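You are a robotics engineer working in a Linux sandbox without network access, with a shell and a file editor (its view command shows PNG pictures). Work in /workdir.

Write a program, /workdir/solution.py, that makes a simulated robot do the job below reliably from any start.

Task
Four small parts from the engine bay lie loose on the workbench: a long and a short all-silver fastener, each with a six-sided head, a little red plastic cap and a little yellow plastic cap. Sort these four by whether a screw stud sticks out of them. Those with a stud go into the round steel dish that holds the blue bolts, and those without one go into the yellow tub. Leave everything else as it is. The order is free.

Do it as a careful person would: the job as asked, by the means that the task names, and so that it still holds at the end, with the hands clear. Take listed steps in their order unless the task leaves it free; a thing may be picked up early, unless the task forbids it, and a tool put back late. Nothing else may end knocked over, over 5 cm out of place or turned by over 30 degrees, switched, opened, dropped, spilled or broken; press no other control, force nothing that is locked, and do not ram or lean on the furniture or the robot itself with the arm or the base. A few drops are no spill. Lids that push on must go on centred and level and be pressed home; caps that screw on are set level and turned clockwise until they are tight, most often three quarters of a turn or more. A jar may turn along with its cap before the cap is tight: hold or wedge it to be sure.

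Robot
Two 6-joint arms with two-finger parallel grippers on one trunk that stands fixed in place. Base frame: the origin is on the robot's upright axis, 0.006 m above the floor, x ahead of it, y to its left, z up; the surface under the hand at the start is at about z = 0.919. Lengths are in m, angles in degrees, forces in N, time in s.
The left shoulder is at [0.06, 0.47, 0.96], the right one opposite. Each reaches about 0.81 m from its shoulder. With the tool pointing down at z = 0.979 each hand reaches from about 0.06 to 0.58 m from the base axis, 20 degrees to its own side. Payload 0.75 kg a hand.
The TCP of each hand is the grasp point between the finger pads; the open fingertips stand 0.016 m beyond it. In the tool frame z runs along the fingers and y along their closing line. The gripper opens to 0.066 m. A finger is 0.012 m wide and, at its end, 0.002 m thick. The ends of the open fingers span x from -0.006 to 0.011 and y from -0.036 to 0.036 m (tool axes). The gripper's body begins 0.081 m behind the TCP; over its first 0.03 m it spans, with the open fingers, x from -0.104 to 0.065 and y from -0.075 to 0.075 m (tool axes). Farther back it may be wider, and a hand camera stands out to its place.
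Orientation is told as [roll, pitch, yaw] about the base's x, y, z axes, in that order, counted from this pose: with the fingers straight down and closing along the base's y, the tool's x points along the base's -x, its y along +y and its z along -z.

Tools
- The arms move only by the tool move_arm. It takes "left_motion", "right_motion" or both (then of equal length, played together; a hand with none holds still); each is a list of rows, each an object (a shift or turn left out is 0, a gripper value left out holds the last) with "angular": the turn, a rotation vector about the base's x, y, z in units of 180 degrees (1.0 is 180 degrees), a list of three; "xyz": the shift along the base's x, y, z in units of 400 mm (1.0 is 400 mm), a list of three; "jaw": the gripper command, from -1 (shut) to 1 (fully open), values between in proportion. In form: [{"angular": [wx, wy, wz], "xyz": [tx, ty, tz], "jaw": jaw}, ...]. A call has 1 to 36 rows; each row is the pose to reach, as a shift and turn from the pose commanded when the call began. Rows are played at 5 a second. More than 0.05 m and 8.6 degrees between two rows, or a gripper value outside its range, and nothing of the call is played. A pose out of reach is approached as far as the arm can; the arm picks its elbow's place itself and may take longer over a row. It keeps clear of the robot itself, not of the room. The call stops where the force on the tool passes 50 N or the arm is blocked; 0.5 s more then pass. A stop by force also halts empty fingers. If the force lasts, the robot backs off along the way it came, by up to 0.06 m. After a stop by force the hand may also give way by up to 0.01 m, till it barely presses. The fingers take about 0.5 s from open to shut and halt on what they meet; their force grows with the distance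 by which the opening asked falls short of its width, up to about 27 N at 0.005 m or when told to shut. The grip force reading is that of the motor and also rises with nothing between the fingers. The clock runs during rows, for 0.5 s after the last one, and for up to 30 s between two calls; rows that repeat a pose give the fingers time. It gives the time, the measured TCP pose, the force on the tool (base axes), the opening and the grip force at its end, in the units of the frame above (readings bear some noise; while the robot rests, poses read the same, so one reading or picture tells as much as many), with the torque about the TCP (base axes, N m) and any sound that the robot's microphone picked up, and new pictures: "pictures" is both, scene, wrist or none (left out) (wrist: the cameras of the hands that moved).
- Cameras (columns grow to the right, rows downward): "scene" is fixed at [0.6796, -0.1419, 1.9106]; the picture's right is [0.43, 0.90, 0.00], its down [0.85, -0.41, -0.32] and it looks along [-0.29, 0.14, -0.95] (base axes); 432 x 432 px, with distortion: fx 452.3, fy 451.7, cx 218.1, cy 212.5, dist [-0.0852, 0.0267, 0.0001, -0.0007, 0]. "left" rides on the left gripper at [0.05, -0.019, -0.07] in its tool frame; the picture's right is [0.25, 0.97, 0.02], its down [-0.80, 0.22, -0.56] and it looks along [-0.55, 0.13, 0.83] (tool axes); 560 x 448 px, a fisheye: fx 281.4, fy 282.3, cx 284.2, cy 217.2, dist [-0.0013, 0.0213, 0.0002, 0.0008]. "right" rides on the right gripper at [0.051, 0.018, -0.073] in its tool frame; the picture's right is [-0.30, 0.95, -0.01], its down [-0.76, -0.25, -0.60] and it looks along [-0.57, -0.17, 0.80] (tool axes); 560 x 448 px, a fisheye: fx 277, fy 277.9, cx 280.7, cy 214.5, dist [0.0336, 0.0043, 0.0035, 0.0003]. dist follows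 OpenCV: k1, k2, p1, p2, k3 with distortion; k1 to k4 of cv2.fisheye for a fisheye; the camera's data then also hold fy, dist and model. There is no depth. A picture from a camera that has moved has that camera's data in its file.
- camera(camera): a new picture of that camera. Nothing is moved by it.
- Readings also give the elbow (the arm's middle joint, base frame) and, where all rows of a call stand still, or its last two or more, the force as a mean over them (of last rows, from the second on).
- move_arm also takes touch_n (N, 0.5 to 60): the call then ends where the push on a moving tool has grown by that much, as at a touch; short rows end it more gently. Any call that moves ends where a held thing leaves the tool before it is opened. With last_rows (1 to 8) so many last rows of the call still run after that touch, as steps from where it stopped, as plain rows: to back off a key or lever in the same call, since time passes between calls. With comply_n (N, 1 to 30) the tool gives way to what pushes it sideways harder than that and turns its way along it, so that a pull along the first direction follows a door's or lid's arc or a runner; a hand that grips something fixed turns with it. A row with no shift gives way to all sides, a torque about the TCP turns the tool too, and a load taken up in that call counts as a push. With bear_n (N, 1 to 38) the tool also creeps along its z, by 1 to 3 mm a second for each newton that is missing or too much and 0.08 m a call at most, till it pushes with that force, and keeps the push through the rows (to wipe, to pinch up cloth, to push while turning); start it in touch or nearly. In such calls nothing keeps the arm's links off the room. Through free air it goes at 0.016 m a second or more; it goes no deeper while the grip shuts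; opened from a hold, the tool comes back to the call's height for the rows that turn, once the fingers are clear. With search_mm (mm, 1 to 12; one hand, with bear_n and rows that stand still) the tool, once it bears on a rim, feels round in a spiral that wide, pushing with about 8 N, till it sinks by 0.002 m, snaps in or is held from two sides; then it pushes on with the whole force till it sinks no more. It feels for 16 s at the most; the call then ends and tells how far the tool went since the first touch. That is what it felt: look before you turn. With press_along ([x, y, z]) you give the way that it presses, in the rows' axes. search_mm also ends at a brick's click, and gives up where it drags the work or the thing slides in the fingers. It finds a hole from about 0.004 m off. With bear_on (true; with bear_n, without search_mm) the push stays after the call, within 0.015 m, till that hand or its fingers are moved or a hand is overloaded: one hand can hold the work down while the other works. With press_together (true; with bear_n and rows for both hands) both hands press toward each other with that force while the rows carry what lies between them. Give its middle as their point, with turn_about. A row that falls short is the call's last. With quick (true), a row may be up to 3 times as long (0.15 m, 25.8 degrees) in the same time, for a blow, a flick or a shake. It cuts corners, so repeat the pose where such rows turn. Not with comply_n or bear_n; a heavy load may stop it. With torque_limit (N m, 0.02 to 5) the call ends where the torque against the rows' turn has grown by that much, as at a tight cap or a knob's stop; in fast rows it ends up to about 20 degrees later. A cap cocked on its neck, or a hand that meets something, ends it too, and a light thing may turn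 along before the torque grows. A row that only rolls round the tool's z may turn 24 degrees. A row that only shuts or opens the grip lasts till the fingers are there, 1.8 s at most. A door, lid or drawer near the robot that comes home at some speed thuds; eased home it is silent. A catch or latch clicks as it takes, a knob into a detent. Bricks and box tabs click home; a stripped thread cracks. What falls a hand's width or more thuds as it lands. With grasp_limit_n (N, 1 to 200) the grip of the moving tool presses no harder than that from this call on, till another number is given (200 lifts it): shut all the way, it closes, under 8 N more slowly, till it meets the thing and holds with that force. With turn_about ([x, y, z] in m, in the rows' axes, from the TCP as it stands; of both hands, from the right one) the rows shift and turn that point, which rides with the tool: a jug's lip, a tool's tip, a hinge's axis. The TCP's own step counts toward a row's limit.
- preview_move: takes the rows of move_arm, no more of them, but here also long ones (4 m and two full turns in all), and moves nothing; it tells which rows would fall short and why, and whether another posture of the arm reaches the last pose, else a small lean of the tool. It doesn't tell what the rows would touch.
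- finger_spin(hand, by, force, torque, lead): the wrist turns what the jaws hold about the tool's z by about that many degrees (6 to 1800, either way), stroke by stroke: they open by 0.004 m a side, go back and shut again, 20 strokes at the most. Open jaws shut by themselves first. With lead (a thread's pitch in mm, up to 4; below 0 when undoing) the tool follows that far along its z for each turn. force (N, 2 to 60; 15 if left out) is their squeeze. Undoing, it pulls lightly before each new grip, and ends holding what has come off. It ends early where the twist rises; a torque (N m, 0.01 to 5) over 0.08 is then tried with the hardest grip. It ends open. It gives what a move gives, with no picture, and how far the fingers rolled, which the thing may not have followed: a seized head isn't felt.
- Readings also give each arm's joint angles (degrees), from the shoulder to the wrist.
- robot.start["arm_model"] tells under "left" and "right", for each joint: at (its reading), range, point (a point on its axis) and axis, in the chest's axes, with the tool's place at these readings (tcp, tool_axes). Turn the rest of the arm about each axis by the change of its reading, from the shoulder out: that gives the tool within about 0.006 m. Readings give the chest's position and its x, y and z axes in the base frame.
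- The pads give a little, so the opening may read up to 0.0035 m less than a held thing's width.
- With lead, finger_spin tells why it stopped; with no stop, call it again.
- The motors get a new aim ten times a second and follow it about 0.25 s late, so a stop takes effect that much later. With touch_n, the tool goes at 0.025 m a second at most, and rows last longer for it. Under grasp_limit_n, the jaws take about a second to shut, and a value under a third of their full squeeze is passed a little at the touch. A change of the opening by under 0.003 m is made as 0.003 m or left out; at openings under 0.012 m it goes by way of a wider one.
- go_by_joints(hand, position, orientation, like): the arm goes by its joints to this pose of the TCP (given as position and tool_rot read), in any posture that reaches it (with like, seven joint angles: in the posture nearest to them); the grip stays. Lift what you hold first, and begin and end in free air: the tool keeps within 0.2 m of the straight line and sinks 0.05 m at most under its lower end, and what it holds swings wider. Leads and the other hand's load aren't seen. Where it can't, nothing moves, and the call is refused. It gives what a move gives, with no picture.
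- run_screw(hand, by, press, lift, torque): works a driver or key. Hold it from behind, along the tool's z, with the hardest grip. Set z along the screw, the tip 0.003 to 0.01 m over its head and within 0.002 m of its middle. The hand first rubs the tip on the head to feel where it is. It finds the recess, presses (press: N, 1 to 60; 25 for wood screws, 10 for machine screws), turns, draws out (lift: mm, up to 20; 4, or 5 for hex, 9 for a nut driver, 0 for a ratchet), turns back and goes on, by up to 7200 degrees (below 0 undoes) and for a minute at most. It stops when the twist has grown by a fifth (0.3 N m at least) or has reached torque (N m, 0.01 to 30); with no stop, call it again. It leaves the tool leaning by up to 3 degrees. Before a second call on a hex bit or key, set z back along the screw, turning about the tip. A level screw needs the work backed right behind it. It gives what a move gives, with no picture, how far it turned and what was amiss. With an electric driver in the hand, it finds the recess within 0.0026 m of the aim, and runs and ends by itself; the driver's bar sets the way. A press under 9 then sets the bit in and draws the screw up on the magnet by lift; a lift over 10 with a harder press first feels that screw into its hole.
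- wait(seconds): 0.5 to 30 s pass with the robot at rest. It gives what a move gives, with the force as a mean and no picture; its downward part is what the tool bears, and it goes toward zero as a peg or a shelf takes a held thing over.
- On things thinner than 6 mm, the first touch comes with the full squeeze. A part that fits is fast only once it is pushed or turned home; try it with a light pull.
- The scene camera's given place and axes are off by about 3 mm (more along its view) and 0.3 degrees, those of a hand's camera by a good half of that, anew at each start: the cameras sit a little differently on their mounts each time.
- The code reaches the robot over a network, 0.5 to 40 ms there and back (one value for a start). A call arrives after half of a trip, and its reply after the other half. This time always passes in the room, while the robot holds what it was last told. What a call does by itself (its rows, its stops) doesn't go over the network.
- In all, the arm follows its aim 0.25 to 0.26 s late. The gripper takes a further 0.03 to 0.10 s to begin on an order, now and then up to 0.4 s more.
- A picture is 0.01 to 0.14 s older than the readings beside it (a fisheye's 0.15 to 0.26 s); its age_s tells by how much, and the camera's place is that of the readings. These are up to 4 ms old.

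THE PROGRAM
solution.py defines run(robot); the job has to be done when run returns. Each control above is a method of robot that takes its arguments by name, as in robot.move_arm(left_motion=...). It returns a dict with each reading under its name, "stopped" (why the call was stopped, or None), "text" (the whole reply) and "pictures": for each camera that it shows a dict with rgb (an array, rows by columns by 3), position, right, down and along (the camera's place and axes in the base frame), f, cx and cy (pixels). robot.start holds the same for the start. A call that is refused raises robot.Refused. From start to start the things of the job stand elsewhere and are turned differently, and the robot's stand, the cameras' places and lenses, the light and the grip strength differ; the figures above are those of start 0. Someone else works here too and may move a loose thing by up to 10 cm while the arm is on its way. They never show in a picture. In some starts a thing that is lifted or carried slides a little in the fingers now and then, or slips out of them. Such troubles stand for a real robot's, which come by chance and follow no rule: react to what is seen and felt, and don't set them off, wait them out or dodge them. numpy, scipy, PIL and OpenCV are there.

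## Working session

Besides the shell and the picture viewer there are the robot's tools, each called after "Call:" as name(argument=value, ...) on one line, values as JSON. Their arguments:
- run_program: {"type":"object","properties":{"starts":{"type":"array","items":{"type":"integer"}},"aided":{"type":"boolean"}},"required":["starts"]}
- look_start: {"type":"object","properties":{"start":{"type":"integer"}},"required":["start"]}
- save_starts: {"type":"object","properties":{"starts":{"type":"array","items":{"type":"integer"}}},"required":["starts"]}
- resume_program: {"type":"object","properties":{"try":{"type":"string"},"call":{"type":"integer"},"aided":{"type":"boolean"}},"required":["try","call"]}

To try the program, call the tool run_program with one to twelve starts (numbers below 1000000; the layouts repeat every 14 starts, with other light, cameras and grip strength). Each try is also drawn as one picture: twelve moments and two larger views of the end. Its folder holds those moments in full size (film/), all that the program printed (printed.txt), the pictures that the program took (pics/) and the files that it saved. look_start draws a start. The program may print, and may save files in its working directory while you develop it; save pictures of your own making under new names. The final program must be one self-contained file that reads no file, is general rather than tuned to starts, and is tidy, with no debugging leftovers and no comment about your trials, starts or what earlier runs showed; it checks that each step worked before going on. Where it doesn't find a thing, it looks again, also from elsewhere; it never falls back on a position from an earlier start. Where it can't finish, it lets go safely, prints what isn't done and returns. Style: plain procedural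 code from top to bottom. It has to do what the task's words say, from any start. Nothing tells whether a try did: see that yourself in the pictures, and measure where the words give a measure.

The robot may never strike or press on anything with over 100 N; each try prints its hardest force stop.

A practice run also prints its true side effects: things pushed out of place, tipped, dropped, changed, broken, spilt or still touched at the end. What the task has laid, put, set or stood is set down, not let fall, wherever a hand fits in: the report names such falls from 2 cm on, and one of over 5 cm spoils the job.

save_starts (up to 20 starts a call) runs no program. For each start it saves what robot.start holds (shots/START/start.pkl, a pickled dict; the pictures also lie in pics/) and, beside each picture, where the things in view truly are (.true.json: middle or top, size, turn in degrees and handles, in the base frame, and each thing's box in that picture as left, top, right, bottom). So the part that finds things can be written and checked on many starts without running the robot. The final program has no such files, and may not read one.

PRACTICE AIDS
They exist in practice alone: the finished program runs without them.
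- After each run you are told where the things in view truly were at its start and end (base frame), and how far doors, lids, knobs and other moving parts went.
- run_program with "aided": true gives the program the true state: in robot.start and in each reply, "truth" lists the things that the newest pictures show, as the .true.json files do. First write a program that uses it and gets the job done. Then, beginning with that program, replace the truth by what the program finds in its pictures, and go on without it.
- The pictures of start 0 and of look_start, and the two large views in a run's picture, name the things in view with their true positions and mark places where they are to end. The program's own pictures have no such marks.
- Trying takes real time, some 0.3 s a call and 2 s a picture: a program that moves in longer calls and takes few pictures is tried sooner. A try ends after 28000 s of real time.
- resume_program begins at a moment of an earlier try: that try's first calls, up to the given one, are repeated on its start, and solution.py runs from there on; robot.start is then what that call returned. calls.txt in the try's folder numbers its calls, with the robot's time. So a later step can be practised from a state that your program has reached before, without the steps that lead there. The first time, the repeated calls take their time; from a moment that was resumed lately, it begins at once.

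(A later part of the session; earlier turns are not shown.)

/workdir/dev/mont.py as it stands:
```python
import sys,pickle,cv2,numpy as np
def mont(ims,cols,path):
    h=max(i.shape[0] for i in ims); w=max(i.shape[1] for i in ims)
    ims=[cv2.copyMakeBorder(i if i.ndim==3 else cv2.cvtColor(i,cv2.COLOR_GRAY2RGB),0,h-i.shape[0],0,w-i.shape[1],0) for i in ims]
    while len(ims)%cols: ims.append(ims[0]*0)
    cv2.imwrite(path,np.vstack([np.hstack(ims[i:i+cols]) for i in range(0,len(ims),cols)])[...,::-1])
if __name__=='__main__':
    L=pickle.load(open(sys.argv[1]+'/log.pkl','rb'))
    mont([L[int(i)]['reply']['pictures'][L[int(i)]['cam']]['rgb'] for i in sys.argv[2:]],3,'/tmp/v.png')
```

Call:
run_program(starts=[100,101,102,103,104,105,106,107,108,109,110,111])

```text
start 100: the program ran to its end; ended at 290 s after 198 calls; force stops 0; side effects: none; picture: runs/018_start100/film.png
truly, at the start (base frame, m): long flange bolt middle [0.281, 0.065, 0.915], turned 63.0 degrees; steel bolt dish middle [0.334, 0.314, 0.927], turned 99.0 degrees; flange bolt middle [0.449, 0.025, 0.914], turned -33.0 degrees; red blanking cap middle [0.377, -0.039, 0.917], turned 89.0 degrees; yellow bolt tub middle [0.469, -0.264, 0.939], turned 85.0 degrees; yellow blanking cap middle [0.381, 0.13, 0.915], turned 63.0 degrees; blue wing bolt middle [0.302, 0.308, 0.92], turned 99.0 degrees; blue wing bolt middle [0.324, 0.308, 0.92], turned 99.0 degrees; blue wing bolt middle [0.345, 0.314, 0.92], turned 99.0 degrees; blue wing bolt middle [0.367, 0.314, 0.92], turned 99.0 degrees; brake fluid test pen middle [0.582, 0.071, 0.918], turned -132.0 degrees; black charger clamp middle [0.637, -0.075, 0.917], turned -123.0 degrees
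truly, at the end (base frame, m): long flange bolt middle [0.317, 0.348, 0.92], turned -165.0 degrees; steel bolt dish middle [0.334, 0.314, 0.927], turned 99.0 degrees; flange bolt middle [0.349, 0.279, 0.918], turned -60.0 degrees; red blanking cap middle [0.46, -0.256, 0.921], turned 51.0 degrees; yellow bolt tub middle [0.469, -0.264, 0.939], turned 85.0 degrees; yellow blanking cap middle [0.466, -0.282, 0.92], turned 103.0 degrees; blue wing bolt middle [0.302, 0.308, 0.92], turned 99.0 degrees; blue wing bolt middle [0.324, 0.308, 0.92], turned 99.0 degrees; blue wing bolt middle [0.345, 0.315, 0.92], turned 99.0 degrees; blue wing bolt middle [0.367, 0.314, 0.92], turned 99.0 degrees; bench vice screw bar middle [0.289, -0.839, 0.957], turned to 0.0 degrees (shut 0.0, open 200.0); bench vice jaw middle [0.367, -0.837, 0.982], slid to 0.0 (shut 0.0, open 0.084); fuse tester key middle [0.618, 0.401, 0.94], slid to -0.0 (shut 0.0, open 0.002); new blue fifteen amp fuse middle [0.615, 0.542, 0.924], turned -41.0 degrees; fifteen amp spare fuse holder middle [0.615, 0.542, 0.915], turned -41.0 degrees
truly, parts that move: fuse tester key slides from 0 (shut) to 2 (open) mm: -0 at the start, -0 to -0 on the way, -0 at the end; bench vice screw bar turns from 0 (shut) to 200 (open) degrees: 0 at the start, 0 to 0 on the way, 0 at the end; bench vice jaw slides from 0 (shut) to 84 (open) mm: 0 at the start, 0 to 0 on the way, 0 at the end; relay tester key slides from 0 (shut) to 2 (open) mm: -0 at the start, -0 to -0 on the way, -0 at the end; charger dial turns from -60 (shut) to 60 (open) degrees: -60 at the start, -60 to -60 on the way, -60 at the end; test pen key slides from 0 (shut) to 2 (open) mm: -0 at the start, -0 to -0 on the way, -0 at the end
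Both caps are in the tub.
Both bolts are in the dish.

start 101: the program ran to its end; ended at 348 s after 206 calls; force stops 0; side effects: none; picture: runs/018_start101/film.png
truly, at the start (base frame, m): long flange bolt middle [0.355, 0.077, 0.839], turned -96.0 degrees; steel bolt dish middle [0.332, 0.237, 0.849], turned 105.0 degrees; flange bolt middle [0.457, -0.029, 0.838], turned -67.0 degrees; red blanking cap middle [0.396, -0.088, 0.841], turned -144.0 degrees; yellow bolt tub middle [0.406, -0.194, 0.862], turned 38.0 degrees; yellow blanking cap middle [0.473, 0.082, 0.84], turned -88.0 degrees; blue wing bolt middle [0.299, 0.227, 0.843], turned 105.0 degrees; blue wing bolt middle [0.323, 0.228, 0.843], turned 105.0 degrees; blue wing bolt middle [0.344, 0.238, 0.843], turned 105.0 degrees; blue wing bolt middle [0.367, 0.24, 0.843], turned 105.0 degrees; relay tester key middle [0.638, 0.218, 0.862], slid to -0.0 (shut 0.0, open 0.001); brake fluid test pen middle [0.603, 0.02, 0.843], turned -111.0 degrees; fuse tester key middle [0.609, 0.358, 0.862], slid to -0.0 (shut 0.0, open 0.001); relay tester middle [0.665, 0.233, 0.852], turned -61.0 degrees; new blue fifteen amp fuse middle [0.556, 0.454, 0.848], turned -103.0 degrees
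truly, at the end (base frame, m): long flange bolt middle [0.355, 0.274, 0.843], turned -16.0 degrees; steel bolt dish middle [0.332, 0.237, 0.849], turned 105.0 degrees; flange bolt middle [0.319, 0.265, 0.842], turned -58.0 degrees; red blanking cap middle [0.398, -0.214, 0.845], turned -123.0 degrees; yellow bolt tub middle [0.408, -0.198, 0.862], turned 39.0 degrees; yellow blanking cap middle [0.407, -0.18, 0.844], turned -54.0 degrees; blue wing bolt middle [0.299, 0.227, 0.843], turned 105.0 degrees; blue wing bolt middle [0.344, 0.238, 0.843], turned 105.0 degrees; blue wing bolt middle [0.323, 0.228, 0.843], turned 105.0 degrees; blue wing bolt middle [0.367, 0.24, 0.843], turned 105.0 degrees; new blue fifteen amp fuse middle [0.556, 0.454, 0.848], turned -103.0 degrees; fifteen amp spare fuse holder middle [0.556, 0.454, 0.839], turned -103.0 degrees; new air filter middle [0.544, 0.623, 0.862], turned -74.0 degrees; bench vice jaw middle [0.349, -0.808, 0.901], slid to 0.0 (shut 0.0, open 0.078); bench vice screw bar middle [0.276, -0.813, 0.878], turned to 0.0 degrees (shut 0.0, open 200.0); fuse tester key middle [0.609, 0.358, 0.862], slid to -0.0 (shut 0.0, open 0.001)
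truly, parts that move: relay tester key slides from 0 (shut) to 1 (open) mm: -0 at the start, -0 to -0 on the way, -0 at the end; fuse tester key slides from 0 (shut) to 1 (open) mm: -0 at the start, -0 to -0 on the way, -0 at the end; bench vice jaw slides from 0 (shut) to 78 (open) mm: 0 at the start, 0 to 0 on the way, 0 at the end; bench vice screw bar turns from 0 (shut) to 200 (open) degrees: 0 at the start, 0 to 0 on the way, 0 at the end; test pen key slides from 0 (shut) to 1 (open) mm: -0 at the start, -0 to -0 on the way, -0 at the end
Both caps are in the tub.
Both bolts are in the dish.

start 102: the program ran to its end; ended at 385 s after 255 calls; force stops 0; side effects: none; picture: runs/018_start102/film.png
truly, at the start (base frame, m): long flange bolt middle [0.399, 0.052, 0.94], turned 178.0 degrees; steel bolt dish middle [0.536, 0.091, 0.951], turned 119.0 degrees; flange bolt middle [0.519, -0.1, 0.938], turned 138.0 degrees; red blanking cap middle [0.396, -0.259, 0.942], turned 172.0 degrees; yellow bolt tub middle [0.49, -0.263, 0.961], turned -23.0 degrees; yellow blanking cap middle [0.611, -0.049, 0.941], turned 55.0 degrees; blue wing bolt middle [0.504, 0.071, 0.945], turned 119.0 degrees; blue wing bolt middle [0.528, 0.079, 0.945], turned 119.0 degrees; blue wing bolt middle [0.548, 0.095, 0.945], turned 119.0 degrees
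truly, at the end (base frame, m): long flange bolt middle [0.503, 0.113, 0.945], turned 131.0 degrees; steel bolt dish middle [0.536, 0.091, 0.951], turned 119.0 degrees; flange bolt middle [0.521, 0.131, 0.943], turned 136.0 degrees; red blanking cap middle [0.482, -0.279, 0.946], turned -156.0 degrees; yellow bolt tub middle [0.49, -0.263, 0.961], turned -23.0 degrees; yellow blanking cap middle [0.502, -0.252, 0.945], turned 66.0 degrees
truly, parts that move: relay tester key slides from 0 (shut) to 2 (open) mm: -0 at the start, -0 to -0 on the way, -0 at the end; fuse tester key slides from 0 (shut) to 2 (open) mm: -0 at the start, -0 to -0 on the way, -0 at the end; middle workbench drawer slides from 0 (shut) to 607 (open) mm: 0 at the start, 0 to 0 on the way, 0 at the end; test pen key slides from 0 (shut) to 2 (open) mm: -0 at the start, -0 to -0 on the way, -0 at the end
Both caps are in the tub.
Both bolts are in the dish.

start 103: the program ran to its end; ended at 403 s after 266 calls; force stops 0; side effects: none; picture: runs/018_start103/film.png
truly, at the start (base frame, m): long flange bolt middle [0.509, -0.042, 0.922], turned 59.0 degrees; steel bolt dish middle [0.527, 0.133, 0.933], turned 119.0 degrees; flange bolt middle [0.644, -0.184, 0.92], turned 8.0 degrees; red blanking cap middle [0.338, -0.191, 0.923], turned 165.0 degrees; yellow bolt tub middle [0.542, -0.248, 0.943], turned 170.0 degrees; yellow blanking cap middle [0.375, -0.093, 0.922], turned 41.0 degrees; new blue fifteen amp fuse middle [0.647, 0.345, 0.931], turned -76.0 degrees; fifteen amp spare fuse holder middle [0.647, 0.345, 0.921], turned -76.0 degrees; new air filter middle [0.686, 0.535, 0.946], turned 92.0 degrees
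truly, at the end (base frame, m): long flange bolt middle [0.492, 0.158, 0.926], turned -151.0 degrees; steel bolt dish middle [0.527, 0.133, 0.933], turned 119.0 degrees; flange bolt middle [0.552, 0.107, 0.924], turned 167.0 degrees; red blanking cap middle [0.548, -0.27, 0.927], turned 149.0 degrees; yellow bolt tub middle [0.542, -0.248, 0.943], turned 170.0 degrees; yellow blanking cap middle [0.552, -0.232, 0.926], turned 57.0 degrees
truly, parts that move: fuse tester key slides from 0 (shut) to 2 (open) mm: -0 at the start, -0 to -0 on the way, -0 at the end; relay tester key slides from 0 (shut) to 2 (open) mm: -0 at the start, -0 to -0 on the way, -0 at the end; middle workbench drawer slides from 0 (shut) to 602 (open) mm: 0 at the start, 0 to 0 on the way, 0 at the end; bath start key slides from 0 (shut) to 2 (open) mm: -0 at the start, -0 to -0 on the way, -0 at the end; charger dial turns from -60 (shut) to 60 (open) degrees: -60 at the start, -60 to -60 on the way, -60 at the end; test pen key slides from 0 (shut) to 2 (open) mm: -0 at the start, -0 to -0 on the way, -0 at the end
Both caps are in the tub.
Both bolts are in the dish.

start 104: the program ran to its end; ended at 258 s after 187 calls; force stops 0; side effects: none; picture: runs/018_start104/film.png
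truly, at the start (base frame, m): long flange bolt middle [0.522, -0.315, 0.93], turned -26.0 degrees; steel bolt dish middle [0.459, -0.1, 0.941], turned 151.0 degrees; flange bolt middle [0.667, -0.336, 0.928], turned -67.0 degrees; red blanking cap middle [0.394, -0.261, 0.931], turned 95.0 degrees; yellow bolt tub middle [0.473, -0.494, 0.951], turned 55.0 degrees; yellow blanking cap middle [0.613, -0.317, 0.93], turned -3.0 degrees; blue wing bolt middle [0.443, -0.133, 0.934], turned 151.0 degrees; blue wing bolt middle [0.458, -0.114, 0.934], turned 151.0 degrees; new air filter middle [0.672, 0.461, 0.955], turned -85.0 degrees; blue wing bolt middle [0.466, -0.09, 0.934], turned 151.0 degrees
truly, at the end (base frame, m): long flange bolt middle [0.428, -0.095, 0.934], turned 0.0 degrees; steel bolt dish middle [0.459, -0.1, 0.941], turned 151.0 degrees; flange bolt middle [0.438, -0.059, 0.932], turned 67.0 degrees; red blanking cap middle [0.459, -0.505, 0.935], turned 89.0 degrees; yellow bolt tub middle [0.476, -0.496, 0.951], turned 54.0 degrees; yellow blanking cap middle [0.488, -0.482, 0.934], turned 25.0 degrees
truly, parts that move: middle workbench drawer slides from 0 (shut) to 610 (open) mm: 0 at the start, 0 to 0 on the way, 0 at the end; relay tester key slides from 0 (shut) to 2 (open) mm: -0 at the start, -0 to -0 on the way, -0 at the end; fuse tester key slides from 0 (shut) to 2 (open) mm: -0 at the start, -0 to -0 on the way, -0 at the end; charger dial turns from -60 (shut) to 60 (open) degrees: -60 at the start, -60 to -60 on the way, -60 at the end; test pen key slides from 0 (shut) to 2 (open) mm: -0 at the start, -0 to -0 on the way, -0 at the end
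Both caps are in the tub.
Both bolts are in the dish.

start 105: the program ran to its end; ended at 291 s after 188 calls; force stops 0; side effects: none; picture: runs/018_start105/film.png
truly, at the start (base frame, m): long flange bolt middle [0.461, -0.079, 0.821], turned -27.0 degrees; steel bolt dish middle [0.37, 0.09, 0.83], turned 172.0 degrees; flange bolt middle [0.347, -0.055, 0.819], turned 4.0 degrees; red blanking cap middle [0.278, -0.082, 0.822], turned 64.0 degrees; yellow bolt tub middle [0.421, -0.145, 0.841], turned 23.0 degrees; yellow blanking cap middle [0.523, -0.014, 0.821], turned 101.0 degrees; blue wing bolt middle [0.373, 0.1, 0.825], turned 172.0 degrees; blue wing bolt middle [0.379, 0.121, 0.825], turned 172.0 degrees; blue wing bolt middle [0.374, 0.079, 0.825], turned 172.0 degrees; blue wing bolt middle [0.367, 0.058, 0.825], turned 172.0 degrees; relay tester key middle [0.529, 0.191, 0.844], slid to -0.0 (shut 0.0, open 0.001); brake fluid test pen middle [0.534, 0.058, 0.824], turned -134.0 degrees; relay tester middle [0.559, 0.191, 0.833], turned -90.0 degrees; black charger clamp middle [0.584, -0.164, 0.823], turned -92.0 degrees; fuse tester key middle [0.6, 0.297, 0.844], slid to -0.0 (shut 0.0, open 0.001); brass hose union middle [0.633, 0.002, 0.827], turned -102.0 degrees
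truly, at the end (base frame, m): long flange bolt middle [0.338, 0.092, 0.825], turned 45.0 degrees; steel bolt dish middle [0.37, 0.09, 0.83], turned 172.0 degrees; flange bolt middle [0.408, 0.084, 0.823], turned -6.0 degrees; red blanking cap middle [0.433, -0.126, 0.826], turned 64.0 degrees; yellow bolt tub middle [0.421, -0.145, 0.841], turned 23.0 degrees; yellow blanking cap middle [0.427, -0.169, 0.825], turned 177.0 degrees; bench vice jaw middle [0.204, -0.789, 0.882], slid to 0.0 (shut 0.0, open 0.076); bench vice screw bar middle [0.132, -0.786, 0.859], turned to 0.0 degrees (shut 0.0, open 200.0); car battery middle [0.585, -0.575, 0.92], turned -142.0 degrees; red charger clamp middle [0.561, -0.343, 0.823], turned -77.0 degrees; blue wing bolt middle [0.379, 0.121, 0.825], turned 172.0 degrees
truly, parts that move: relay tester key slides from 0 (shut) to 1 (open) mm: -0 at the start, -0 to -0 on the way, -0 at the end; fuse tester key slides from 0 (shut) to 1 (open) mm: -0 at the start, -0 to -0 on the way, -0 at the end; bench vice jaw slides from 0 (shut) to 76 (open) mm: 0 at the start, 0 to 0 on the way, 0 at the end; bench vice screw bar turns from 0 (shut) to 200 (open) degrees: 0 at the start, 0 to 0 on the way, 0 at the end; test pen key slides from 0 (shut) to 1 (open) mm: -0 at the start, -0 to -0 on the way, -0 at the end
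Both caps are in the tub.
Both bolts are in the dish.

start 106: the program ran to its end; ended at 447 s after 309 calls; force stops 0; side effects: none; picture: runs/018_start106/film.png
truly, at the start (base frame, m): long flange bolt middle [0.464, -0.117, 0.937], turned 15.0 degrees; steel bolt dish middle [0.552, 0.048, 0.947], turned -141.0 degrees; flange bolt middle [0.704, -0.199, 0.935], turned 21.0 degrees; red blanking cap middle [0.474, -0.272, 0.938], turned -23.0 degrees; yellow bolt tub middle [0.609, -0.437, 0.957], turned -69.0 degrees; yellow blanking cap middle [0.553, -0.259, 0.937], turned 110.0 degrees; new air filter middle [0.685, 0.46, 0.962], turned -85.0 degrees
truly, at the end (base frame, m): long flange bolt middle [0.517, 0.034, 0.941], turned 133.0 degrees; steel bolt dish middle [0.552, 0.048, 0.947], turned -141.0 degrees; flange bolt middle [0.581, 0.078, 0.939], turned 148.0 degrees; red blanking cap middle [0.62, -0.447, 0.942], turned -83.0 degrees; yellow bolt tub middle [0.609, -0.437, 0.957], turned -69.0 degrees; yellow blanking cap middle [0.627, -0.419, 0.944], turned 138.0 degrees
truly, parts that move: relay tester key slides from 0 (shut) to 2 (open) mm: -0 at the start, -0 to -0 on the way, -0 at the end; fuse tester key slides from 0 (shut) to 2 (open) mm: -0 at the start, -0 to -0 on the way, -0 at the end; left workbench drawer slides from 0 (shut) to 610 (open) mm: 0 at the start, 0 to 0 on the way, 0 at the end; middle workbench drawer slides from 0 (shut) to 610 (open) mm: 0 at the start, 0 to 0 on the way, 0 at the end; charger dial turns from -60 (shut) to 60 (open) degrees: -60 at the start, -60 to -60 on the way, -60 at the end; test pen key slides from 0 (shut) to 2 (open) mm: -0 at the start, -0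 to -0 on the way, -0 at the end; bath start key slides from 0 (shut) to 2 (open) mm: -0 at the start, -0 to -0 on the way, -0 at the end
Both caps are in the tub.
Both bolts are in the dish.

start 107: the program ran to its end; ended at 332 s after 217 calls; force stops 0; side effects: none; picture: runs/018_start107/film.png
truly, at the start (base frame, m): long flange bolt middle [0.355, 0.032, 0.815], turned 48.0 degrees; steel bolt dish middle [0.357, 0.253, 0.825], turned -133.0 degrees; flange bolt middle [0.369, -0.137, 0.814], turned 45.0 degrees; red blanking cap middle [0.289, -0.046, 0.816], turned -14.0 degrees; yellow bolt tub middle [0.314, -0.204, 0.836], turned 55.0 degrees; yellow blanking cap middle [0.419, -0.072, 0.815], turned 37.0 degrees; test pen key middle [0.469, 0.097, 0.828], slid to -0.0 (shut 0.0, open 0.001); brake fluid test pen middle [0.46, 0.043, 0.818], turned -100.0 degrees; blue wing bolt middle [0.38, 0.233, 0.819], turned -133.0 degrees; blue wing bolt middle [0.368, 0.25, 0.819], turned -133.0 degrees; blue wing bolt middle [0.35, 0.261, 0.819], turned -133.0 degrees; blue wing bolt middle [0.338, 0.278, 0.819], turned -133.0 degrees; black charger clamp middle [0.54, -0.155, 0.817], turned -89.0 degrees; red charger clamp middle [0.527, -0.292, 0.817], turned -123.0 degrees; relay tester key middle [0.548, 0.205, 0.837], slid to -0.0 (shut 0.0, open 0.001); brass hose union middle [0.58, 0.019, 0.82], turned -89.0 degrees
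truly, at the end (base frame, m): long flange bolt middle [0.324, 0.241, 0.819], turned 119.0 degrees; steel bolt dish middle [0.357, 0.253, 0.825], turned -133.0 degrees; flange bolt middle [0.378, 0.271, 0.818], turned -153.0 degrees; red blanking cap middle [0.306, -0.209, 0.82], turned -5.0 degrees; yellow bolt tub middle [0.314, -0.204, 0.836], turned 55.0 degrees; yellow blanking cap middle [0.337, -0.2, 0.822], turned -43.0 degrees; blue wing bolt middle [0.338, 0.278, 0.819], turned -133.0 degrees; new blue fifteen amp fuse middle [0.471, 0.485, 0.824], turned -112.0 degrees; blue wing bolt middle [0.35, 0.261, 0.819], turned -133.0 degrees; fifteen amp spare fuse holder middle [0.471, 0.485, 0.815], turned -112.0 degrees; blue wing bolt middle [0.368, 0.25, 0.819], turned -133.0 degrees; fuse tester key middle [0.476, 0.344, 0.837], slid to -0.0 (shut 0.0, open 0.001); bench vice jaw middle [0.204, -0.781, 0.875], slid to 0.0 (shut 0.0, open 0.075); blue wing bolt middle [0.38, 0.233, 0.819], turned -133.0 degrees; fuse tester middle [0.502, 0.358, 0.828], turned -61.0 degrees; bench vice screw bar middle [0.134, -0.782, 0.853], turned to 0.0 degrees (shut 0.0, open 200.0)
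truly, parts that move: test pen key slides from 0 (shut) to 1 (open) mm: -0 at the start, -0 to -0 on the way, -0 at the end; relay tester key slides from 0 (shut) to 1 (open) mm: -0 at the start, -0 to -0 on the way, -0 at the end; fuse tester key slides from 0 (shut) to 1 (open) mm: -0 at the start, -0 to -0 on the way, -0 at the end; bench vice jaw slides from 0 (shut) to 75 (open) mm: 0 at the start, 0 to 0 on the way, 0 at the end; bench vice screw bar turns from 0 (shut) to 200 (open) degrees: 0 at the start, 0 to 0 on the way, 0 at the end; bath start key slides from 0 (shut) to 1 (open) mm: -0 at the start, -0 to -0 on the way, -0 at the end
Both caps are in the tub.
Both bolts are in the dish.

start 108: the program ran to its end; ended at 302 s after 207 calls; force stops 0; side effects: none; picture: runs/018_start108/film.png
truly, at the start (base frame, m): long flange bolt middle [0.434, 0.034, 0.919], turned 0.0 degrees; steel bolt dish middle [0.408, 0.257, 0.929], turned 64.0 degrees; flange bolt middle [0.502, 0.039, 0.917], turned 93.0 degrees; red blanking cap middle [0.387, -0.081, 0.92], turned -40.0 degrees; yellow bolt tub middle [0.476, -0.267, 0.943], turned -57.0 degrees; yellow blanking cap middle [0.35, 0.076, 0.919], turned 69.0 degrees; blue wing bolt middle [0.375, 0.271, 0.923], turned 64.0 degrees; blue wing bolt middle [0.395, 0.257, 0.923], turned 64.0 degrees; blue wing bolt middle [0.418, 0.25, 0.923], turned 64.0 degrees; blue wing bolt middle [0.438, 0.236, 0.923], turned 64.0 degrees; test pen key middle [0.642, 0.128, 0.934], slid to -0.0 (shut 0.0, open 0.002); brake fluid test pen middle [0.644, 0.062, 0.923], turned -88.0 degrees
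truly, at the end (base frame, m): long flange bolt middle [0.422, 0.28, 0.923], turned -46.0 degrees; steel bolt dish middle [0.408, 0.257, 0.929], turned 64.0 degrees; flange bolt middle [0.393, 0.227, 0.921], turned 97.0 degrees; red blanking cap middle [0.469, -0.289, 0.924], turned -2.0 degrees; yellow bolt tub middle [0.476, -0.267, 0.943], turned -57.0 degrees; yellow blanking cap middle [0.482, -0.262, 0.923], turned 39.0 degrees; blue wing bolt middle [0.375, 0.271, 0.923], turned 64.0 degrees; blue wing bolt middle [0.395, 0.257, 0.923], turned 65.0 degrees; blue wing bolt middle [0.418, 0.25, 0.923], turned 64.0 degrees; bench vice jaw middle [0.212, -0.822, 0.986], slid to 0.0 (shut 0.0, open 0.084); blue wing bolt middle [0.438, 0.236, 0.923], turned 64.0 degrees; bench vice screw bar middle [0.133, -0.818, 0.961], turned to 0.0 degrees (shut 0.0, open 200.0); new blue fifteen amp fuse middle [0.602, 0.574, 0.928], turned -34.0 degrees
truly, parts that move: test pen key slides from 0 (shut) to 2 (open) mm: -0 at the start, -0 to -0 on the way, -0 at the end; bench vice jaw slides from 0 (shut) to 84 (open) mm: 0 at the start, 0 to 0 on the way, 0 at the end; fuse tester key slides from 0 (shut) to 2 (open) mm: -0 at the start, -0 to -0 on the way, -0 at the end; relay tester key slides from 0 (shut) to 2 (open) mm: -0 at the start, -0 to -0 on the way, -0 at the end; charger dial turns from -60 (shut) to 60 (open) degrees: -60 at the start, -60 to -60 on the way, -60 at the end; middle workbench drawer slides from 0 (shut) to 595 (open) mm: 0 at the start, 0 to 0 on the way, 0 at the end; bench vice screw bar turns from 0 (shut) to 200 (open) degrees: 0 at the start, 0 to 0 on the way, 0 at the end
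Both caps are in the tub.
Both bolts are in the dish.

start 109: the program ran to its end; ended at 343 s after 228 calls; force stops 0; side effects: none; picture: runs/018_start109/film.png
truly, at the start (base frame, m): long flange bolt middle [0.49, -0.013, 0.908], turned -44.0 degrees; steel bolt dish middle [0.441, 0.165, 0.92], turned 144.0 degrees; flange bolt middle [0.582, -0.16, 0.907], turned 110.0 degrees; red blanking cap middle [0.336, -0.293, 0.909], turned -63.0 degrees; yellow bolt tub middle [0.542, -0.306, 0.93], turned -25.0 degrees; yellow blanking cap middle [0.422, -0.191, 0.908], turned -162.0 degrees; new blue fifteen amp fuse middle [0.581, 0.327, 0.918], turned -88.0 degrees; fifteen amp spare fuse holder middle [0.581, 0.327, 0.908], turned -88.0 degrees; new air filter middle [0.64, 0.51, 0.933], turned 92.0 degrees; blue wing bolt middle [0.466, 0.19, 0.913], turned 144.0 degrees; blue wing bolt middle [0.449, 0.173, 0.913], turned 144.0 degrees; brake fluid test pen middle [0.61, -0.08, 0.912], turned -66.0 degrees; blue wing bolt middle [0.438, 0.152, 0.913], turned 144.0 degrees; blue wing bolt middle [0.421, 0.135, 0.913], turned 144.0 degrees
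truly, at the end (base frame, m): long flange bolt middle [0.416, 0.175, 0.913], turned -15.0 degrees; steel bolt dish middle [0.441, 0.165, 0.92], turned 144.0 degrees; flange bolt middle [0.468, 0.149, 0.911], turned 135.0 degrees; red blanking cap middle [0.558, -0.298, 0.914], turned -66.0 degrees; yellow bolt tub middle [0.542, -0.306, 0.93], turned -25.0 degrees; yellow blanking cap middle [0.525, -0.303, 0.913], turned 142.0 degrees; new blue fifteen amp fuse middle [0.581, 0.327, 0.918], turned -88.0 degrees; blue wing bolt middle [0.466, 0.19, 0.913], turned 144.0 degrees; blue wing bolt middle [0.449, 0.173, 0.913], turned 144.0 degrees; fifteen amp spare fuse holder middle [0.581, 0.327, 0.908], turned -88.0 degrees
truly, parts that move: relay tester key slides from 0 (shut) to 2 (open) mm: -0 at the start, -0 to -0 on the way, -0 at the end; fuse tester key slides from 0 (shut) to 2 (open) mm: -0 at the start, -0 to -0 on the way, -0 at the end; charger dial turns from -60 (shut) to 60 (open) degrees: -60 at the start, -60 to -60 on the way, -60 at the end; bath start key slides from 0 (shut) to 2 (open) mm: -0 at the start, -0 to -0 on the way, -0 at the end; test pen key slides from 0 (shut) to 2 (open) mm: -0 at the start, -0 to -0 on the way, -0 at the end
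Both caps are in the tub.
Both bolts are in the dish.

start 110: the program ran to its end; ended at 413 s after 252 calls; force stops 0; side effects: none; picture: runs/018_start110/film.png
truly, at the start (base frame, m): long flange bolt middle [0.453, 0.085, 0.923], turned 81.0 degrees; steel bolt dish middle [0.476, -0.327, 0.935], turned 107.0 degrees; flange bolt middle [0.343, -0.07, 0.922], turned 121.0 degrees; red blanking cap middle [0.402, -0.173, 0.925], turned -16.0 degrees; yellow bolt tub middle [0.5, 0.238, 0.947], turned -170.0 degrees; yellow blanking cap middle [0.428, -0.129, 0.924], turned 39.0 degrees; blue wing bolt middle [0.443, -0.339, 0.928], turned 107.0 degrees; blue wing bolt middle [0.466, -0.336, 0.928], turned 107.0 degrees; blue wing bolt middle [0.487, -0.325, 0.928], turned 107.0 degrees; blue wing bolt middle [0.51, -0.323, 0.928], turned 107.0 degrees; brake fluid test pen middle [0.572, 0.01, 0.927], turned -58.0 degrees; red charger clamp middle [0.573, -0.433, 0.925], turned -93.0 degrees; new blue fifteen amp fuse middle [0.676, 0.395, 0.933], turned -87.0 degrees; black charger clamp middle [0.663, -0.265, 0.925], turned -102.0 degrees
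truly, at the end (base frame, m): long flange bolt middle [0.455, -0.299, 0.928], turned 56.0 degrees; steel bolt dish middle [0.476, -0.327, 0.935], turned 107.0 degrees; flange bolt middle [0.492, -0.364, 0.926], turned -59.0 degrees; red blanking cap middle [0.515, 0.253, 0.929], turned -64.0 degrees; yellow bolt tub middle [0.5, 0.238, 0.947], turned -170.0 degrees; yellow blanking cap middle [0.489, 0.232, 0.931], turned 122.0 degrees; blue wing bolt middle [0.443, -0.339, 0.928], turned 107.0 degrees; blue wing bolt middle [0.466, -0.336, 0.928], turned 107.0 degrees; blue wing bolt middle [0.487, -0.325, 0.928], turned 107.0 degrees; blue wing bolt middle [0.51, -0.322, 0.928], turned 107.0 degrees; red charger clamp middle [0.573, -0.433, 0.925], turned -93.0 degrees
truly, parts that move: charger dial turns from -60 (shut) to 60 (open) degrees: -60 at the start, -60 to -60 on the way, -60 at the end; middle workbench drawer slides from 0 (shut) to 606 (open) mm: 0 at the start, 0 to 0 on the way, 0 at the end; fuse tester key slides from 0 (shut) to 2 (open) mm: -0 at the start, -0 to -0 on the way, -0 at the end; relay tester key slides from 0 (shut) to 2 (open) mm: -0 at the start, -0 to -0 on the way, -0 at the end; left workbench drawer slides from 0 (shut) to 606 (open) mm: 0 at the start, 0 to 0 on the way, 0 at the end; test pen key slides from 0 (shut) to 2 (open) mm: -0 at the start, -0 to -0 on the way, -0 at the end
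Both caps are in the tub.
Both bolts are in the dish.

start 111: the program ran to its end; ended at 358 s after 233 calls; force stops 0; side effects: none; picture: runs/018_start111/film.png
truly, at the start (base frame, m): long flange bolt middle [0.524, 0.106, 0.892], turned -52.0 degrees; steel bolt dish middle [0.384, 0.137, 0.904], turned -87.0 degrees; flange bolt middle [0.578, -0.044, 0.891], turned 35.0 degrees; red blanking cap middle [0.404, 0.027, 0.894], turned 71.0 degrees; yellow bolt tub middle [0.508, -0.165, 0.917], turned 63.0 degrees; yellow blanking cap middle [0.513, 0.007, 0.893], turned -71.0 degrees; blue wing bolt middle [0.349, 0.141, 0.897], turned -87.0 degrees; blue wing bolt middle [0.373, 0.138, 0.897], turned -87.0 degrees; blue wing bolt middle [0.396, 0.144, 0.897], turned -87.0 degrees; blue wing bolt middle [0.419, 0.141, 0.897], turned -87.0 degrees; brake fluid test pen middle [0.649, 0.021, 0.896], turned -89.0 degrees; relay tester key middle [0.687, 0.214, 0.917], slid to -0.0 (shut 0.0, open 0.002)
truly, at the end (base frame, m): long flange bolt middle [0.415, 0.115, 0.897], turned 29.0 degrees; steel bolt dish middle [0.384, 0.137, 0.904], turned -87.0 degrees; flange bolt middle [0.363, 0.109, 0.895], turned 119.0 degrees; red blanking cap middle [0.51, -0.151, 0.898], turned 78.0 degrees; yellow bolt tub middle [0.508, -0.165, 0.917], turned 63.0 degrees; yellow blanking cap middle [0.493, -0.176, 0.897], turned -87.0 degrees; bench vice jaw middle [0.281, -0.829, 0.958], slid to 0.0 (shut 0.0, open 0.082); bench vice screw bar middle [0.204, -0.824, 0.934], turned to 0.0 degrees (shut 0.0, open 200.0); blue wing bolt middle [0.349, 0.141, 0.897], turned -87.0 degrees; blue wing bolt middle [0.373, 0.138, 0.897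], turned -87.0 degrees; blue wing bolt middle [0.396, 0.144, 0.897], turned -87.0 degrees; blue wing bolt middle [0.419, 0.141, 0.897], turned -87.0 degrees
truly, parts that move: relay tester key slides from 0 (shut) to 2 (open) mm: -0 at the start, -0 to -0 on the way, -0 at the end; bench vice jaw slides from 0 (shut) to 82 (open) mm: 0 at the start, 0 to 0 on the way, 0 at the end; middle workbench drawer slides from 0 (shut) to 582 (open) mm: 0 at the start, 0 to 0 on the way, 0 at the end; test pen key slides from 0 (shut) to 2 (open) mm: -0 at the start, -0 to -0 on the way, -0 at the end; bench vice screw bar turns from 0 (shut) to 200 (open) degrees: 0 at the start, 0 to 0 on the way, 0 at the end; fuse tester key slides from 0 (shut) to 2 (open) mm: -0 at the start, -0 to -0 on the way, -0 at the end
Both caps are in the tub.
Both bolts are in the dish.
```

```bash
cd /workdir && ls runs/018_start100 runs/018_start100/film; cat > dev/ends.py <<'E'
import sys,glob,cv2,numpy as np; sys.path.insert(0,'/workdir/dev')
from mont import mont
ims=[]
for r in sorted(glob.glob(f'/workdir/runs/{sys.argv[1]}*'),key=lambda r:int(r.split('start')[-1])):
    f=sorted(glob.glob(r+'/pics/*_scene.png'),key=lambda p:int(p.split('/')[-1].split('_')[0]))[-1]
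    im=cv2.imread(f)[90:,:380,::-1].copy(); cv2.putText(im,r.split('start')[-1],(290,20),0,0.6,(255,0,255),2); ims.append(im)
mont(ims,4,'/tmp/v.png')
E
python3 dev/ends.py 018
```

```text
runs/018_start100:
calls.txt
film
film.png
pics
printed.txt
solution.py

runs/018_start100/film:
00_0s.png
01_18s.png
02_44s.png
03_67s.png
04_83s.png
05_105s.png
06_140s.png
07_156s.png
08_181s.png
09_226s.png
10_270s.png
11_290s.png
```

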